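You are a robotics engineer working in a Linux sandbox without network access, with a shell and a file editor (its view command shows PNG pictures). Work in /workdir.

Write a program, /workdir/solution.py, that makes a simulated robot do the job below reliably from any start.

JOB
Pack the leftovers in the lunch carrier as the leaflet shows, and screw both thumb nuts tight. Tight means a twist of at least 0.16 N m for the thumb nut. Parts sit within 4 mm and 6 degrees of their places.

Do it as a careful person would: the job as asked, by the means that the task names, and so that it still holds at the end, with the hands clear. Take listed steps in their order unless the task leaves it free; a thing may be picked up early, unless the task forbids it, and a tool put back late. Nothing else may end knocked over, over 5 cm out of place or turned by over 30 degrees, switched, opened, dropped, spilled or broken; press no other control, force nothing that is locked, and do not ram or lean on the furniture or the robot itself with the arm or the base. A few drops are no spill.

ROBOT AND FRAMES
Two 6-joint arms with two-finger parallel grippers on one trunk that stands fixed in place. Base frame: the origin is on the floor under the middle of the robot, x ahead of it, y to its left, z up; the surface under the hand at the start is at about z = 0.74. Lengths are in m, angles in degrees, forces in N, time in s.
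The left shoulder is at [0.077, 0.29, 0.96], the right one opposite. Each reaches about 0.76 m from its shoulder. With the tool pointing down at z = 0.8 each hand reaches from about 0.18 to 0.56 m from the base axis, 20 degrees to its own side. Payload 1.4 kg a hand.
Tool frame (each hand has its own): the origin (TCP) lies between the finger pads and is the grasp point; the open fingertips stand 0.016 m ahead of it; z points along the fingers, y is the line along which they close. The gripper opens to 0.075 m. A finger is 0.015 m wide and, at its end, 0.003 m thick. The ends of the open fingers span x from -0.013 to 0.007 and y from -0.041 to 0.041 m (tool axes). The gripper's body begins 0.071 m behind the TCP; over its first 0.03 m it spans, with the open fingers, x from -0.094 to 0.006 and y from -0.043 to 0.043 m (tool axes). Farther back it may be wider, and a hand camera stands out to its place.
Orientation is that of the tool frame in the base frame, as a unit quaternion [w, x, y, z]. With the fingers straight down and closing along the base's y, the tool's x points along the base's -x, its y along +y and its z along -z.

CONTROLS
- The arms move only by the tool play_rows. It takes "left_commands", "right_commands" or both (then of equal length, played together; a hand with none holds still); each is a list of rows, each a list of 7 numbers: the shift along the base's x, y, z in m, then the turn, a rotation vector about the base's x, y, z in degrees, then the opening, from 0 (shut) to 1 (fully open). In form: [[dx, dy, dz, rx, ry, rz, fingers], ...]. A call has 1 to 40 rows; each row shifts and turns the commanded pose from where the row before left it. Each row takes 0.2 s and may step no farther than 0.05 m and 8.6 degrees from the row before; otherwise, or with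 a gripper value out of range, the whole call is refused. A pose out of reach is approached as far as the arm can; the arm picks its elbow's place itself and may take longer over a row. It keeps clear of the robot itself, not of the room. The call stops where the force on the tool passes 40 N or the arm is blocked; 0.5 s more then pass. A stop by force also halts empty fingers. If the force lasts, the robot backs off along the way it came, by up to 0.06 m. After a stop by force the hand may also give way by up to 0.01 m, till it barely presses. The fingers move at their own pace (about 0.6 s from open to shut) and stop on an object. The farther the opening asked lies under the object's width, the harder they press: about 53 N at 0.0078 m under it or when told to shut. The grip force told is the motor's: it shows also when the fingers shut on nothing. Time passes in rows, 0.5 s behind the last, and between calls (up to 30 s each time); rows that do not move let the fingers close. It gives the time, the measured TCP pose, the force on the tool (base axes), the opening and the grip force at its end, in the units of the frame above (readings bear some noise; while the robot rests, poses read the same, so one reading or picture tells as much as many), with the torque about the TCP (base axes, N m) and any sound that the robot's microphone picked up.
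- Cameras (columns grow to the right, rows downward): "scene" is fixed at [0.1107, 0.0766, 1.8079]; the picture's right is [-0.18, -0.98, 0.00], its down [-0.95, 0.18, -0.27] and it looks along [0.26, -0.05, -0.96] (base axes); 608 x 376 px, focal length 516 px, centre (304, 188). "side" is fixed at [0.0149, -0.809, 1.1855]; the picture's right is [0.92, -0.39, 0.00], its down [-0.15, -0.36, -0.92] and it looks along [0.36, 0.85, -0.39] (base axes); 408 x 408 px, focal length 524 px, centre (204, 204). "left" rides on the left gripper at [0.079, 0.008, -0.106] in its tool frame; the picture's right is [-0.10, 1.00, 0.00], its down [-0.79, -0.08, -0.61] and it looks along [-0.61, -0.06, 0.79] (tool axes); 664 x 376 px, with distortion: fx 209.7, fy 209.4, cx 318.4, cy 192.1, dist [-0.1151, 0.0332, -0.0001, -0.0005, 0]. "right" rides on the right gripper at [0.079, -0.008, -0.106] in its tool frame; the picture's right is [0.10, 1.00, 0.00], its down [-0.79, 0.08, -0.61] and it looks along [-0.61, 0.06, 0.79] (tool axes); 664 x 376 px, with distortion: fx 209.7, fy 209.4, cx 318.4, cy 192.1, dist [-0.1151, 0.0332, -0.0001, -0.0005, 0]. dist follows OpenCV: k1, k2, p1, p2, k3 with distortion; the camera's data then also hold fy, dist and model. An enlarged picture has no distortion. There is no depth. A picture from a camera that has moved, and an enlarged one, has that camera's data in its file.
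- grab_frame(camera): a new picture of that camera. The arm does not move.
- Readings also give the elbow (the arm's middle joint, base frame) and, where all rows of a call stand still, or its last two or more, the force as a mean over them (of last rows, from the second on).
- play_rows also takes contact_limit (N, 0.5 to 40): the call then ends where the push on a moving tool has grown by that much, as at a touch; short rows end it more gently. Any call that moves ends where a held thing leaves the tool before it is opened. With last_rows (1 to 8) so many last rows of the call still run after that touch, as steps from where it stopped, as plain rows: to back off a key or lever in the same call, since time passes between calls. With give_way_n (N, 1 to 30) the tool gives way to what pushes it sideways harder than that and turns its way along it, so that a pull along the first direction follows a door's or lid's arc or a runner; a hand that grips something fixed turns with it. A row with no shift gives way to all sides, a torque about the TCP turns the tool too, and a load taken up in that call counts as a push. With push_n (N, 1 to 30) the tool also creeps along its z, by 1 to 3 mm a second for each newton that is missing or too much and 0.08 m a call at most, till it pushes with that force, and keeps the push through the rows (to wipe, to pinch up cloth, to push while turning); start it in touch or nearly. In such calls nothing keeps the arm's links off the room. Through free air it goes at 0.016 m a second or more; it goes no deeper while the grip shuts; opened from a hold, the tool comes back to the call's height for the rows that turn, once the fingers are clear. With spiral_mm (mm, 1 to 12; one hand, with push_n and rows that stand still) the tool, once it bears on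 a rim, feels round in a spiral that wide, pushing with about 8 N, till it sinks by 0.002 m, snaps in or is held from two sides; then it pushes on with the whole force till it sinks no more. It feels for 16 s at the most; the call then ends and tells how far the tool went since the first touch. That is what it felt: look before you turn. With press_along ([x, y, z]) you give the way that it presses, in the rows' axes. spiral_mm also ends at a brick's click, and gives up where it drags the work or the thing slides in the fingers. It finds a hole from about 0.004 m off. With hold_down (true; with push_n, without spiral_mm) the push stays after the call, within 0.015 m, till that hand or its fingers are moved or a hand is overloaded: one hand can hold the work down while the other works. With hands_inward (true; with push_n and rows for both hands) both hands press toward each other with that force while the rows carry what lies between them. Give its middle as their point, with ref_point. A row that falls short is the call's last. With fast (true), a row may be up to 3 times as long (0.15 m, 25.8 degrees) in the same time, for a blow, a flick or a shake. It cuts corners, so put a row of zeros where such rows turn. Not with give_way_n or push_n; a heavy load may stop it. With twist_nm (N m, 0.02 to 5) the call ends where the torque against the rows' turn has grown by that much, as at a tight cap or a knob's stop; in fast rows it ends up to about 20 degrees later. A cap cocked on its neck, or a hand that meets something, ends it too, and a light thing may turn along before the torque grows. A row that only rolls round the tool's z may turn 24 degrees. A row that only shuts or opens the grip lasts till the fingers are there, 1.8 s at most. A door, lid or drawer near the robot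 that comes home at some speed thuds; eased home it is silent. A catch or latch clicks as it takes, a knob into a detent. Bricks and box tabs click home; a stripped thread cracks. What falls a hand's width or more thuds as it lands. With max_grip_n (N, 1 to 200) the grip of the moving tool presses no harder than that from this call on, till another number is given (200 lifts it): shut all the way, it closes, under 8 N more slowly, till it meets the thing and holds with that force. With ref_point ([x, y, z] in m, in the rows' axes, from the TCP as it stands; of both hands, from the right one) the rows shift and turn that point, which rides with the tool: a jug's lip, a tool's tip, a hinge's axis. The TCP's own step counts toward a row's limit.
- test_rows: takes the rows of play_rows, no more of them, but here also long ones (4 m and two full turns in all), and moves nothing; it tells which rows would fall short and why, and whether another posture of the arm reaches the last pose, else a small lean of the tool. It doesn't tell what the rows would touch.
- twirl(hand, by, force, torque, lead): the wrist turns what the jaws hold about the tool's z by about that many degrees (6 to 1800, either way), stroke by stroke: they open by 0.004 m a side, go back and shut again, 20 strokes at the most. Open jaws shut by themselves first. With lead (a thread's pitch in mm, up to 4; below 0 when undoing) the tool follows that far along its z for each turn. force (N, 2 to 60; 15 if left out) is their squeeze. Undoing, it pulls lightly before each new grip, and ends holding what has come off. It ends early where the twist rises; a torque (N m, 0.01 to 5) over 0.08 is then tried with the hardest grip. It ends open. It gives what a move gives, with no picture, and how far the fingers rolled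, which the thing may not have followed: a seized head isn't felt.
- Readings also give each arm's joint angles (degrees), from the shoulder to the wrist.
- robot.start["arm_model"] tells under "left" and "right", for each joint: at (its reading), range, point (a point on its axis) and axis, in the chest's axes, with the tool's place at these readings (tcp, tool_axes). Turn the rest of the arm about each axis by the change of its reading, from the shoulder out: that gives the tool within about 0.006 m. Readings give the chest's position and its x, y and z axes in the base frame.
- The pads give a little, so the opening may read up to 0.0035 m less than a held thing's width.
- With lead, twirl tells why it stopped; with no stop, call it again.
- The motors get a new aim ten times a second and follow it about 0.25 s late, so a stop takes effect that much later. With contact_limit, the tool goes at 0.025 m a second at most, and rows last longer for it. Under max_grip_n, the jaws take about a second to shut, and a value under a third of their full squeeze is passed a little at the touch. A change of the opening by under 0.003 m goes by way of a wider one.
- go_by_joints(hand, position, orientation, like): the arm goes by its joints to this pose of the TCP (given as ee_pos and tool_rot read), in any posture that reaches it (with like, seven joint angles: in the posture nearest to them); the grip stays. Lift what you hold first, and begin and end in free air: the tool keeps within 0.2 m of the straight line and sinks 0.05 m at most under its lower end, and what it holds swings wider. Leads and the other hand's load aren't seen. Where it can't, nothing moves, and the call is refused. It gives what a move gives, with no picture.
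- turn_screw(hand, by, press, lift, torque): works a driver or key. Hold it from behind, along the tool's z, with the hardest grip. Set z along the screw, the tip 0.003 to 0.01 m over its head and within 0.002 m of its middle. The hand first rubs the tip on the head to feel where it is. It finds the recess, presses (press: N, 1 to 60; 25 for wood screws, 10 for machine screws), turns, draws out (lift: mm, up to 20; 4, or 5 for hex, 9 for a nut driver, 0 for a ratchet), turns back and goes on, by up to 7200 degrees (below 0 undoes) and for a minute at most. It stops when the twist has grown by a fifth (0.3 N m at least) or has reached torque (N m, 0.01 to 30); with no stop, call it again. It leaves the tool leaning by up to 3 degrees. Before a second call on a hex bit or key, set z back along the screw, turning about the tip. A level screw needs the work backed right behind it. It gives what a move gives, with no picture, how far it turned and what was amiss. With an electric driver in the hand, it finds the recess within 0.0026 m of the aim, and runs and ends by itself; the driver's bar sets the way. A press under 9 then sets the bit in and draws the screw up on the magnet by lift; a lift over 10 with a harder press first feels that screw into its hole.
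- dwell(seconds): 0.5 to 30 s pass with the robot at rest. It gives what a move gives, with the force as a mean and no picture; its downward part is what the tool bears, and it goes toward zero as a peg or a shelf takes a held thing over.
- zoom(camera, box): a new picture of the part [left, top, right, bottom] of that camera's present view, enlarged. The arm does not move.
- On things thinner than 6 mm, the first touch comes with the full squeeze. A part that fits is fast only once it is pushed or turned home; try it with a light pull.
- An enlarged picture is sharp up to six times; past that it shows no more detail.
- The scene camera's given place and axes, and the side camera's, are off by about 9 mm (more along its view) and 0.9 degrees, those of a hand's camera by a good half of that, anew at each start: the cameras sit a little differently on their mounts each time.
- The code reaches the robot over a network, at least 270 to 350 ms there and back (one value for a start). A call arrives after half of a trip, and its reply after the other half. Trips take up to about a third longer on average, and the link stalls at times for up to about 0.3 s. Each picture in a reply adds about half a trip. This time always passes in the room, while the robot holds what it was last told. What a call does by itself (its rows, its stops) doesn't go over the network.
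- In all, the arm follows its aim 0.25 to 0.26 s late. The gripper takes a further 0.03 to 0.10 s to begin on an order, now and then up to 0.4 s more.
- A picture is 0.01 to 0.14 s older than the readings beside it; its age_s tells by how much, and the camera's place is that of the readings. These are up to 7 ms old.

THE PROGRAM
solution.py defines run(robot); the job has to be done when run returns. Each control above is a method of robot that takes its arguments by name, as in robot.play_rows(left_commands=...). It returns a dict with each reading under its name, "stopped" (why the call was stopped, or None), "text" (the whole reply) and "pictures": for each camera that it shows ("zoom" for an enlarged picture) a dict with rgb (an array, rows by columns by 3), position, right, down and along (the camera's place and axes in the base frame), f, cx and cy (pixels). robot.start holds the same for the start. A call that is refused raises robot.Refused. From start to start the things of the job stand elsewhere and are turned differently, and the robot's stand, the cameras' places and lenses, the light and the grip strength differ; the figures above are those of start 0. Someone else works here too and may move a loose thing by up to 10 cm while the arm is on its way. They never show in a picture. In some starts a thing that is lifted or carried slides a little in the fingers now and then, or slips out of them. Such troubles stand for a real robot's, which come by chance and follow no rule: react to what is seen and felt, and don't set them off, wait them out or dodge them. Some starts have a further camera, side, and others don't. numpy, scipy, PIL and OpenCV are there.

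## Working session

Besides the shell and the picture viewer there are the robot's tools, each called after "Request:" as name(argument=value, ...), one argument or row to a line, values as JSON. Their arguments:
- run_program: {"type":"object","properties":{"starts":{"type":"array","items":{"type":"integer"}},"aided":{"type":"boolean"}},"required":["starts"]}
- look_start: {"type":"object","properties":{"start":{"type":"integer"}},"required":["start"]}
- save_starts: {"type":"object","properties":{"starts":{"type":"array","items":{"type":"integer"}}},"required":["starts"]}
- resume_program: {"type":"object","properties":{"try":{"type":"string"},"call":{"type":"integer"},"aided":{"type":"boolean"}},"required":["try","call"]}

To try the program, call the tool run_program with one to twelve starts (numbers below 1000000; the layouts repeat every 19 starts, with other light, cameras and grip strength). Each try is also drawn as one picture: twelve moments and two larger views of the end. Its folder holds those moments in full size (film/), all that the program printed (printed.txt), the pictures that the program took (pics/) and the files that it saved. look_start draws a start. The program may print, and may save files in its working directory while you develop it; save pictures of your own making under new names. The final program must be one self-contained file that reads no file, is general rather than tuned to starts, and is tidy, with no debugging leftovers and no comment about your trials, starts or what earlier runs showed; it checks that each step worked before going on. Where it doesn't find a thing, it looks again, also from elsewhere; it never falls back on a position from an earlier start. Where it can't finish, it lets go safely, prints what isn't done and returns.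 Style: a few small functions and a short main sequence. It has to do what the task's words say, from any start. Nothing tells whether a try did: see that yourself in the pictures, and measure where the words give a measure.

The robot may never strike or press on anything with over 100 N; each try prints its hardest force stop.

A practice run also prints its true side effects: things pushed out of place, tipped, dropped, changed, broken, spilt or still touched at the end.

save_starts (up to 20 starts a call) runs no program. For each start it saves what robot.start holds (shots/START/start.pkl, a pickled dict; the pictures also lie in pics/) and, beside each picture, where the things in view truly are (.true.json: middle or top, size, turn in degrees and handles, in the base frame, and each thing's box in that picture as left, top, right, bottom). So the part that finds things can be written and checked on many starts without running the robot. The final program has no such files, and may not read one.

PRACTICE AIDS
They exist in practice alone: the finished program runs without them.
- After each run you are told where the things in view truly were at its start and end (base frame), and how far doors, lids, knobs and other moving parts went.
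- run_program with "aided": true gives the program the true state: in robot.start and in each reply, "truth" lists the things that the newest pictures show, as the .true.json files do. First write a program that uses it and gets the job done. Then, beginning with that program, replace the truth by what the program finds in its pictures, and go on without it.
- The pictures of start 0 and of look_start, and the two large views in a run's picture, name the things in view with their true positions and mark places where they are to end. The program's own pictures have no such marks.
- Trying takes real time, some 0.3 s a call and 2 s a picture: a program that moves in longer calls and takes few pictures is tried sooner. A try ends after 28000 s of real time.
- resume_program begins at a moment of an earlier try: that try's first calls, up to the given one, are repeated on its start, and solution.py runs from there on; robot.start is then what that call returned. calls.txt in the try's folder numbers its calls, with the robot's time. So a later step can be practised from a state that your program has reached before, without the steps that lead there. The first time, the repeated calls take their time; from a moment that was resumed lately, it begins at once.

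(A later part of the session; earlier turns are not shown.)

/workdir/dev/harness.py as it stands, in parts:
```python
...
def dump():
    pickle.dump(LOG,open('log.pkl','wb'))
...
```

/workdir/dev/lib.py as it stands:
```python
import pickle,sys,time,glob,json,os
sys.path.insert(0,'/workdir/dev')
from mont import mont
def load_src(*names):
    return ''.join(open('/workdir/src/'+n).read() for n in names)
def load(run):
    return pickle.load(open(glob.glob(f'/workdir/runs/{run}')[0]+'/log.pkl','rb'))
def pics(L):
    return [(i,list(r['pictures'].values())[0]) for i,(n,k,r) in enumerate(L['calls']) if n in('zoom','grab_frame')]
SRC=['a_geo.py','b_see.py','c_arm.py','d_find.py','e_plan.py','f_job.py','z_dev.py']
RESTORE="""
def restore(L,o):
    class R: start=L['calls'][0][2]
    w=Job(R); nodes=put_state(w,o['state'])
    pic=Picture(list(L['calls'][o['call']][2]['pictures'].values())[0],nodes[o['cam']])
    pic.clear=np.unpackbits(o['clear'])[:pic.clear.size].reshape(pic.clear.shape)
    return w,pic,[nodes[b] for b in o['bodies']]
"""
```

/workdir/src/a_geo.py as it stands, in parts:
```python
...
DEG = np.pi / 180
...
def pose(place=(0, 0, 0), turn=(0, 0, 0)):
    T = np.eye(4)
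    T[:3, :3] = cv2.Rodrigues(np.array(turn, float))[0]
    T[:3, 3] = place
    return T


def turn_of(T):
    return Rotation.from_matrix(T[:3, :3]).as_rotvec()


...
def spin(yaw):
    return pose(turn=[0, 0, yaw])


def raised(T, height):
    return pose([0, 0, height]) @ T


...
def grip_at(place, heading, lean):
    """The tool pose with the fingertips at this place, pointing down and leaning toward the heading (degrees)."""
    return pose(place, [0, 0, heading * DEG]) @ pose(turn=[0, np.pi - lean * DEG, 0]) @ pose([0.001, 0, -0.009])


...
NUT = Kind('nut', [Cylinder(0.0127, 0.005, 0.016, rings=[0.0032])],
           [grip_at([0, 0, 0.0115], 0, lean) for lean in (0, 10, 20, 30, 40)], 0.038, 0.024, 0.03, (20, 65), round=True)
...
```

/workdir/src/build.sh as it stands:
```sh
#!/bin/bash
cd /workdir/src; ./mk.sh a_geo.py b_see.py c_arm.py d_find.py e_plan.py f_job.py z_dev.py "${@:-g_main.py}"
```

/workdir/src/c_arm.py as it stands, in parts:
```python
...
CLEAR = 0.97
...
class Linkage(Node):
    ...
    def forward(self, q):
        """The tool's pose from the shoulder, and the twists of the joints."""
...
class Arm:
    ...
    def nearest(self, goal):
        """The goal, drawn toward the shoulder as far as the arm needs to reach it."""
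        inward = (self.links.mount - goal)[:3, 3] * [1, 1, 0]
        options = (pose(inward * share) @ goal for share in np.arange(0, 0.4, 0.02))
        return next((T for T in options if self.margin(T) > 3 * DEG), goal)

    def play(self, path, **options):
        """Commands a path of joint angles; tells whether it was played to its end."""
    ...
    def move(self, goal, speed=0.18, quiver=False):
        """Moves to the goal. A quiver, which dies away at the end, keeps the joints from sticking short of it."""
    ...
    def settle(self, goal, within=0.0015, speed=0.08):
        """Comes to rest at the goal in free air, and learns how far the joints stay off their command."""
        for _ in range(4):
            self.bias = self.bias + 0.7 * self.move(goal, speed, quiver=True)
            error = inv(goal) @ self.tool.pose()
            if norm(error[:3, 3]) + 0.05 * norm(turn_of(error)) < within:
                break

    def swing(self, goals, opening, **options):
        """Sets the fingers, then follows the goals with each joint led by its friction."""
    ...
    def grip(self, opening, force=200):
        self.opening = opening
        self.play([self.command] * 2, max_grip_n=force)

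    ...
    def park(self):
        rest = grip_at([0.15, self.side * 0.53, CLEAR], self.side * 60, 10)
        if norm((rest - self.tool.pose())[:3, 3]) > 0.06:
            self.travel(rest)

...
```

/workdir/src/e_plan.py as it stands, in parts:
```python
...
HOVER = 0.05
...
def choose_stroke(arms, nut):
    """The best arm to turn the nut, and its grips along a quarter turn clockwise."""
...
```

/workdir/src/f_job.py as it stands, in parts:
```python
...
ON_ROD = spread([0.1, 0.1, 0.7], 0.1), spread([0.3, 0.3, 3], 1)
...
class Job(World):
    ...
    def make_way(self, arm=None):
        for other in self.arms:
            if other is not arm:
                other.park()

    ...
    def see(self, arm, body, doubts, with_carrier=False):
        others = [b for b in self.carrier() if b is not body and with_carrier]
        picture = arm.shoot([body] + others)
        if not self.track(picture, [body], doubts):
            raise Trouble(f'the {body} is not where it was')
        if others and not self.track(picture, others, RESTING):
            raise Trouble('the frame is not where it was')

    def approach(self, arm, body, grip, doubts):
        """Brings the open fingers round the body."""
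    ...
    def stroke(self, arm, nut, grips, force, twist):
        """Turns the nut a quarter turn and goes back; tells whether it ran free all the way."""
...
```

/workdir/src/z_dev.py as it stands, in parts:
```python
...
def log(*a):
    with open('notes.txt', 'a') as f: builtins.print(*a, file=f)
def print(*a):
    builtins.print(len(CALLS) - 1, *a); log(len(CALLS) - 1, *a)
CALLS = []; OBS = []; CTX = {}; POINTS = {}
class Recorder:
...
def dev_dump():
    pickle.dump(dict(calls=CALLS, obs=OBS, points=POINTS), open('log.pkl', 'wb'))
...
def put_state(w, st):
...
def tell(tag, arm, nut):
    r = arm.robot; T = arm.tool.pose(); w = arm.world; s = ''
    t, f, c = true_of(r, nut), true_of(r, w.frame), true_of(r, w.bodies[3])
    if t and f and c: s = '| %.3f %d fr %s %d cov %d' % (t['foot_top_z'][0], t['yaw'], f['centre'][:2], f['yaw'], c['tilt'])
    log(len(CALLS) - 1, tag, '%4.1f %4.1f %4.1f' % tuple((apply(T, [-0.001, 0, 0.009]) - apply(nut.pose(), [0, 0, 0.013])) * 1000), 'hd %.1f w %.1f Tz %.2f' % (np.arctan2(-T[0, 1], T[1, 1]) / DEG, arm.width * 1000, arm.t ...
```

```bash
cd /workdir/src; cat > z_resume.py <<'E'

def resumed(robot, run, call):
    """dev: rebuilds the job as it was at a checkpoint of an earlier try"""
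    L = pickle.load(open(f'/workdir/runs/{run}/log.pkl', 'rb'))
    now = robot.start; robot.start = L['calls'][0][2]; w = Job(robot); robot.start = now
    CALLS[0] = L['calls'][0]
    put_state(w, L['points'][call])
    return w
def short(r, hand):
    keys = [k for k in r if k not in ('text', 'truth', 'pictures', 'time_s', 'stopped') and not k.startswith(('left', 'right', 'chest'))]
    return ' '.join('%s=%s' % (k, r[k]) for k in keys)
E
cat > x5.py <<'E'

def probe(robot):
    job = Job(robot); job.make_way(); out = []
    for arm in job.arms:
        arm.opening = 0.038
        arm.move(grip_at([0.38, arm.side * 0.1, CLEAR], 0, 20))
        here = arm.links.mount @ arm.links.forward(arm.command)[0]
        for y, heading, lean, z in itertools.product((0.12, 0.06, 0, -0.06, -0.12), (-90, -60, -30, 0, 30, 60), (0, 20, 40), (0.7515,)):
            poses = [here] + [grip_at([x, arm.side * y, h], arm.side * heading, lean) for x, h in [(0.42, 0.86)] + [(x, z) for x in np.arange(0.42, 0.2, -0.01)]]
            rows = [np.r_[b[:3, 3] - a[:3, 3], turn_of(b @ inv(a)) / DEG, 0.5].tolist() for a, b in zip(poses, poses[1:])]
            try:
                r = robot.test_rows(**{arm.hand + '_commands': rows})
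                out.append((arm.hand, y, heading, lean, z, {k: v for k, v in r.items() if k not in ('truth', 'pictures')}))
            except robot.Refused as e:
                out.append((arm.hand, y, heading, lean, z, str(e)))
        arm.park()
    pickle.dump(out, open('probe.pkl', 'wb'))

def run(robot):
    if robot.start['time_s'] < 5:
        return probe(robot)
    robot = Recorder(robot)
    job = resumed(robot, '015_start14', 390)
    try:
        for number, twists in ((0, (0.1, 0.15, 0.2)), (1, (0.15, 0.2, 0.25)), (0, (0.2, 0.25, 0.3)), (1, (0.3, 0.4, 0.5)), (0, (0.4, 0.5, 0.7, 1.0))):
            nut = [body for body in job.packed if body.kind is NUT][number]
            arm, grips = choose_stroke(job.arms, nut)
            job.approach(arm, nut, grips[0], ON_ROD)
            for twist in twists:
                log('==', arm.hand, twist)
                for count in range(6):
                    reached = job.stroke(arm, nut, grips, 40, twist)
                    log('   ', short(robot.last, arm.hand))
                    if reached is not None:
                        break
                else:
                    reached = 0
                arm.swing([nut.pose() @ grip for grip in grips[max(reached, 1)::-1]], NUT.opening)
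                job.see(arm, nut, ON_ROD, True)
                arm.settle(nut.pose() @ grips[0])
                arm.grip(0, 40)
                tell('hard', arm, nut)
                for k in range(1, 5):
                    arm.swing([nut.pose() @ spin(-a * DEG) @ grips[0] for a in (3 * k - 3, 3 * k - 1.5, 3 * k)], 0)
                    arm.play([arm.command] * 8)
                    tell('c%4.1f' % (3 * k), arm, nut)
                arm.swing([nut.pose() @ grip for grip in grips[1::-1]], NUT.opening)
                arm.settle(nut.pose() @ grips[0])
            arm.move(arm.nearest(raised(arm.tool.pose(), HOVER)), 0.08)
    finally:
        dev_dump()
E
./build.sh z_resume.py x5.py
```

```text
(no output)
```

Request:
run_program(
  starts=[0],
)

```text
start 0: the program ran to its end; ended at 98 s after 186 calls; force stops 0; side effects: none; picture: runs/016_start0/film.png
truly, at the start (base frame, m): carrier frame middle [0.464, -0.01, 0.821], turned -90.0 degrees; fried rice tier middle [0.415, 0.344, 0.762], turned -118.0 degrees; chicken tier middle [0.481, 0.159, 0.762], turned -85.0 degrees; broccoli tier middle [0.354, 0.155, 0.762], turned -96.0 degrees; inner lid middle [0.329, -0.133, 0.747], turned -153.0 degrees; inner lid middle [0.435, -0.341, 0.747], turned -47.0 degrees; carrier cover middle [0.468, -0.17, 0.762], turned -93.0 degrees; thumb nut middle [0.315, 0.007, 0.748], turned -41.0 degrees; thumb nut middle [0.372, 0.045, 0.748], turned -174.0 degrees; carrier leaflet middle [0.613, -0.014, 0.888], turned -89.0 degrees
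truly, at the end (base frame, m): carrier frame middle [0.464, -0.01, 0.821], turned -90.0 degrees; fried rice tier middle [0.415, 0.344, 0.762], turned -118.0 degrees; chicken tier middle [0.481, 0.159, 0.762], turned -85.0 degrees; broccoli tier middle [0.354, 0.155, 0.762], turned -96.0 degrees; inner lid middle [0.329, -0.133, 0.747], turned -153.0 degrees; inner lid middle [0.435, -0.341, 0.747], turned -47.0 degrees; carrier cover middle [0.468, -0.17, 0.762], turned -93.0 degrees; thumb nut middle [0.315, 0.007, 0.748], turned -41.0 degrees; thumb nut middle [0.372, 0.045, 0.748], turned -174.0 degrees; short log middle [0.404, -0.63, 0.754], turned -3.0 degrees; window log middle [0.334, -0.76, 0.754], turned -92.0 degrees; door log middle [0.394, -0.76, 0.754], turned -87.0 degrees; window log middle [0.459, -0.76, 0.754], turned -88.0 degrees
```

Request:
resume_program(
  try="015_start14",
  call=390,
  aided=true,
)

```text
start 14: the program crashed; ended at 1452 s after 96 calls; force stops 0; side effects: none; picture: runs/017_start14/film.png
truly, at the start (base frame, m): carrier frame middle [0.464, -0.01, 0.821], turned -90.0 degrees; fried rice tier middle [0.414, 0.397, 0.762], turned -20.0 degrees; chicken tier middle [0.482, 0.173, 0.762], turned -93.0 degrees; broccoli tier middle [0.341, 0.164, 0.762], turned -94.0 degrees; inner lid middle [0.339, -0.158, 0.747], turned -89.0 degrees; inner lid middle [0.363, -0.28, 0.747], turned -91.0 degrees; carrier cover middle [0.479, -0.187, 0.762], turned -89.0 degrees; thumb nut middle [0.349, -0.013, 0.748], turned 38.0 degrees; thumb nut middle [0.426, 0.281, 0.748], turned 5.0 degrees; carrier leaflet middle [0.608, -0.01, 0.888], turned -90.0 degrees
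truly, at the end (base frame, m): carrier frame middle [0.464, -0.011, 0.821], turned -92.0 degrees; fried rice tier middle [0.464, -0.01, 0.772], turned -92.0 degrees; chicken tier middle [0.464, -0.011, 0.817], turned -92.0 degrees; broccoli tier middle [0.463, -0.01, 0.862], turned -92.0 degrees; inner lid middle [0.464, -0.01, 0.788], turned -76.0 degrees; inner lid middle [0.463, -0.011, 0.834], turned -33.0 degrees; carrier cover middle [0.464, -0.011, 0.906], turned -92.0 degrees; thumb nut middle [0.462, -0.071, 0.897], turned 17.0 degrees; thumb nut middle [0.466, 0.049, 0.897], turned 174.0 degrees; carrier leaflet middle [0.608, -0.01, 0.888], turned -90.0 degrees; short log middle [0.404, -0.63, 0.754], turned -3.0 degrees; window log middle [0.334, -0.76, 0.754], turned -92.0 degrees; door log middle [0.394, -0.76, 0.754], turned -87.0 degrees; window log middle [0.459, -0.76, 0.754], turned -88.0 degrees
Traceback (most recent call last):
  File "solution.py", line 1219, in run
    job.see(arm, nut, ON_ROD, True)
    ~~~~~~~^^^^^^^^^^^^^^^^^^^^^^^^
  File "solution.py", line 859, in see
    if others and not self.track(picture, others, RESTING):
                      ~~~~~~~~~~^^^^^^^^^^^^^^^^^^^^^^^^^^
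  File "solution.py", line 347, in track
    if self.observe(picture, bodies, least=least) >= least:
       ~~~~~~~~~~~~^^^^^^^^^^^^^^^^^^^^^^^^^^^^^^
  File "solution.py", line 341, in observe
    return self.fit(picture, {body: self.visible(body, picture, among) for body in bodies}, **options)
           ~~~~~~~~^^^^^^^^^^^^^^^^^^^^^^^^^^^^^^^^^^^^^^^^^^^^^^^^^^^^^^^^^^^^^^^^^^^^^^^^^^^^^^^^^^^
  File "solution.py", line 1145, in fit_logged
    m = _fit(w, picture, outlines, *a, **k)
  File "solution.py", line 334, in fit
    for self.x in self.guesses(picture, outlines, within, finest):
                  ~~~~~~~~~~~~^^^^^^^^^^^^^^^^^^^^^^^^^^^^^^^^^^^
  File "solution.py", line 298, in guesses
    _, sizes, ways = np.linalg.svd((J @ root).reshape(-1, len(root)) / np.sqrt(len(pixels)), full_matrices=False)
                     ~~~~~~~~~~~~~^^^^^^^^^^^^^^^^^^^^^^^^^^^^^^^^^^^^^^^^^^^^^^^^^^^^^^^^^^^^^^^^^^^^^^^^^^^^^^^
numpy.linalg.LinAlgError: SVD did not converge
```

```bash
cd /workdir/runs; cut -c1-150 017_start14/notes.txt | sed -e 's/ fr \[[^]]*\]//' -e 's/ w 2[0-9.]*//' | grep -v "back\|^    $" | head -120
```

```text
  9 1225s at grip   err   1.5  -0.3   0.4 r -0.2  0.0  0.3 m 74 84 72 | z 0.890 t 0 xy [ -1 -60] y 21 est 0.8884 t 0.3 w 37.7
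== right 0.1
10 fwd  -0.3  0.9 -0.6 hd 0.4 Tz 0.14 | 0.890 -68 -91 cov 0 
12 fwd  -0.1  1.3  0.8 hd 0.1 Tz 0.15 | 0.890 -158 -91 cov 0 
14 fwd   0.0  1.2  0.1 hd 0.4 Tz 0.14 | 0.889 113 -91 cov 0 
16 fwd   0.1  1.5  0.2 hd 78.8 Tz -0.07 | 0.889 101 -91 cov 0 STOP
    stopped in row 5 (right hand)=the torque grew by the amount asked; the commanded pose is now the measured one
23 hard -0.0 -1.0 -1.1 hd 89.7 Tz 0.01 | 0.889 101 -91 cov 0 
25 c 3.0 -0.9 -0.4 -0.9 hd 86.7 Tz 0.02 | 0.889 101 -91 cov 0 
27 c 6.0 -1.1 -0.7 -1.1 hd 83.3 Tz 0.04 | 0.889 102 -91 cov 0 
29 c 9.0 -1.2 -1.2 -0.7 hd 80.7 Tz 0.03 | 0.889 100 -91 cov 0 
31 c12.0 -1.5 -1.3 -1.0 hd 77.5 Tz 0.14 | 0.889 98 -91 cov 0 
== right 0.15
34 fwd  -2.4  1.0 -0.0 hd 0.6 Tz 0.28 | 0.889 22 -91 cov 0 
36 fwd   0.2  1.0  1.4 hd 85.6 Tz 0.00 | 0.889 20 -91 cov 0 STOP
    stopped in row 5 (right hand)=the torque grew by the amount asked; the commanded pose is now the measured one
41 hard  0.2  0.3  0.8 hd 89.4 Tz -0.03 | 0.889 20 -91 cov 0 
43 c 3.0 -0.4  1.1  1.0 hd 87.0 Tz 0.14 | 0.889 18 -91 cov 0 
45 c 6.0 -0.4  1.3  1.0 hd 85.2 Tz 0.36 | 0.889 18 -91 cov 0 
47 c 9.0 -0.6  1.6  0.8 hd 83.0 Tz 0.57 | 0.889 18 -91 cov 0 
49 c12.0 -0.6  1.8  0.8 hd 80.2 Tz 0.54 | 0.889 17 -91 cov 0 
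== right 0.2
52 fwd  -0.5 -0.2  0.9 hd 85.6 Tz 0.03 | 0.889 20 -91 cov 0 STOP
    stopped in row 5 (right hand)=the torque grew by the amount asked; the commanded pose is now the measured one
56 hard  0.2  0.1  0.0 hd 89.4 Tz 0.01 | 0.889 20 -91 cov 0 
58 c 3.0 -0.7  1.5  0.1 hd 87.0 Tz 0.20 | 0.889 17 -92 cov 0 
60 c 6.0 -0.7  1.8  0.4 hd 84.9 Tz 0.40 | 0.889 17 -92 cov 0 
62 c 9.0 -0.8  1.6  0.0 hd 82.6 Tz 0.58 | 0.889 17 -92 cov 0 
64 c12.0 -1.2  2.2  0.2 hd 80.0 Tz 0.54 | 0.889 17 -92 cov 0 
 76 1410s at grip   err  -0.4  -0.0  -0.2 r  0.0  0.1  0.0 m 63 78 63 | z 0.889 t 0 xy [ 2 60] y -174 est 0.8880 t 0.3 w 38.3
== left 0.15
77 fwd   0.7  0.9  0.4 hd -1.7 Tz -0.07 | 0.889 -175 -92 cov 0 STOP
    stopped in row 3 (left hand)=the torque grew by the amount asked; the commanded pose is now the measured one
83 hard  0.4  0.9  0.5 hd -0.7 Tz 0.01 | 0.889 -175 -92 cov 0 
85 c 3.0  1.4  2.2  0.7 hd -2.6 Tz 0.20 | 0.889 -176 -92 cov 0 
87 c 6.0  1.2  2.0  0.7 hd -5.5 Tz 0.18 | 0.889 -178 -92 cov 0 
89 c 9.0  1.4  2.1  0.9 hd -8.6 Tz 0.20 | 0.889 180 -92 cov 0 
91 c12.0  2.0  2.0  0.9 hd -11.8 Tz 0.16 | 0.889 180 -92 cov 0 
== left 0.2
94 fwd   0.4  1.6 -0.3 hd -7.7 Tz -0.10 | 0.889 174 -92 cov 0 STOP
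    stopped in row 5 (left hand)=the torque grew by the amount asked; the commanded pose is now the measured one
```

```bash
cd /workdir/runs; python3 - <<'E'
import pickle
o=pickle.load(open('016_start0/probe.pkl','rb'))
for i in (40,41,58): print(o[i][:5], str(o[i][5])[:700]); print()
E
```

```text
('left', 0, -60, 20, 0.7515) {'stopped': None, 'text': "left hand would fall short: row 21, 22, 23 (row 21: the arm would meet the robot's body; short by 0.005 m and 0.0 degrees; no clear posture reaches the last pose from here; it does with the tool turned by [-7.0, 12.0, -5.0] degrees about the base axes)", 'left hand would fall short': "row 21, 22, 23 (row 21: the arm would meet the robot's body; short by 0.005 m and 0.0 degrees; no clear posture reaches the last pose from here; it does with the tool turned by [-7.0, 12.0, -5.0] degrees about the base axes)"}

('left', 0, -60, 40, 0.7515) {'stopped': None, 'text': "left hand would fall short: row 20, 21, 22, 23 (row 20: the arm would meet the robot's body; short by 0.006 m and 0.0 degrees; no clear posture reaches the last pose from here; it does with the tool turned by [-12.0, 20.0, -19.0] degrees about the base axes)", 'left hand would fall short': "row 20, 21, 22, 23 (row 20: the arm would meet the robot's body; short by 0.006 m and 0.0 degrees; no clear posture reaches the last pose from here; it does with the tool turned by [-12.0, 20.0, -19.0] degrees about the base axes)"}

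('left', -0.06, -60, 20, 0.7515) {'stopped': None, 'text': "left hand would fall short: row 21, 22, 23 (row 21: the arm would meet the robot's body; short by 0.005 m and 0.0 degrees; no clear posture reaches the last pose from here; it does with the tool turned by [-7.0, 12.0, -5.0] degrees about the base axes)", 'left hand would fall short': "row 21, 22, 23 (row 21: the arm would meet the robot's body; short by 0.005 m and 0.0 degrees; no clear posture reaches the last pose from here; it does with the tool turned by [-7.0, 12.0, -5.0] degrees about the base axes)"}
```

```bash
cd /workdir/runs; python3 - <<'E'
import pickle,re
o=pickle.load(open('016_start0/probe.pkl','rb'))
D={}
for h,y,hd,le,z,r in o:
    t=r if isinstance(r,str) else r['text']
    m=re.search(r'\(row (\d+): ([^;]*);',t)
    D[h,y,hd,le]='  - ' if not m else '%3d%s'%(42-(int(m[1])-2),'b' if 'body' in m[2] else 'j' if 'joint' in m[2] else '?')
    if isinstance(r,str): D[h,y,hd,le]=' ref'
for h in('left','right'):
  for y in (0.12, 0.06, 0, -0.06, -0.12):
    print(h[0],'%5.2f'%y,' | '.join(' '.join(D.get((h,y,hd,le),'none') for hd in(-90,-60,-30,0,30,60)) for le in(0,20,40)))
print(len(o)); print([x[5] for x in o if isinstance(x[5],str)][:2])
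E
cd ../dev; python3 - <<'E'
from lib import *
exec(load_src('a_geo.py'))
for run,c in (('015_start0',275),('015_start13',201)):
    L=load(run); r=L['calls'][c][2]; q=r['right_tool_rot']; T=pose(r['right_ee_pos'],Rotation.from_quat([*q[1:],q[0]]).as_rotvec())
    print(T[:3,3],np.degrees(np.arctan2(-T[0,1],T[1,1])),np.degrees(np.arccos(-T[2,2])),r['right_joint angles'],r['right_elbow'], r['left_ee_pos'])
E
```

```text
l  0.12   -    -    -    -    -    -  |   -   23b  28b  30b  29b  24b |   -   24b  30b  32b  31b  28j
l  0.06   -    -    -    -    -    -  |   -   23b  28b  30b  29b  24b |   -   24b  30b  32b  31b  33j
l  0.00   -    -    -    -    -    -  |   -   23b  28b  30b  29b  27j |   -   24b  30b  32b  31b  43j
l -0.06  43j  43j  43j  43j  43j  23j |   -   23b  28b  30b  29b  43j |   -   24b  30b  32b  31b  43j
l -0.12  43j  43j  43j  43j  43j  43j |  43?  23b  28b  43?  43j  43j |   -   24b  30b  32b  43j  43j
r  0.12   -    -    -    -    -    -  |   -   23b  28b  30b  29b  24b |   -   24b  30b  32b  31b  28j
r  0.06   -    -    -    -    -    -  |   -   23b  28b  30b  29b  24b |   -   24b  30b  32b  31b  33j
r  0.00   -    -    -    -    -    -  |   -   23b  28b  30b  29b  27j |   -   24b  30b  32b  31b  43j
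r -0.06  43j  43j  43j  43j  43j  23j |   -   23b  28b  30b  29b  43j |   -   24b  30b  32b  31b  43j
r -0.12  43j  43j  43j  43j  43j  43j |  43?  23b  28b  43?  43j  43j |   -   24b  30b  32b  43j  43j
180
[]
[0.2991 0.0318 0.7893] -15.81699360704917 22.508292348527483 [56.3, 33.8, 0.0, 105.8, 28.3, 109.0, 71.1] [0.1507, -0.1624, 1.1812] [0.1609, 0.5278, 0.982]
[0.3017 0.0014 0.7891] -14.411816266910018 22.75195490985436 [53.7, 30.2, 0.0, 112.0, 25.4, 109.1, 66.8] [0.1512, -0.1762, 1.1894] [0.1557, 0.5303, 0.976]
```

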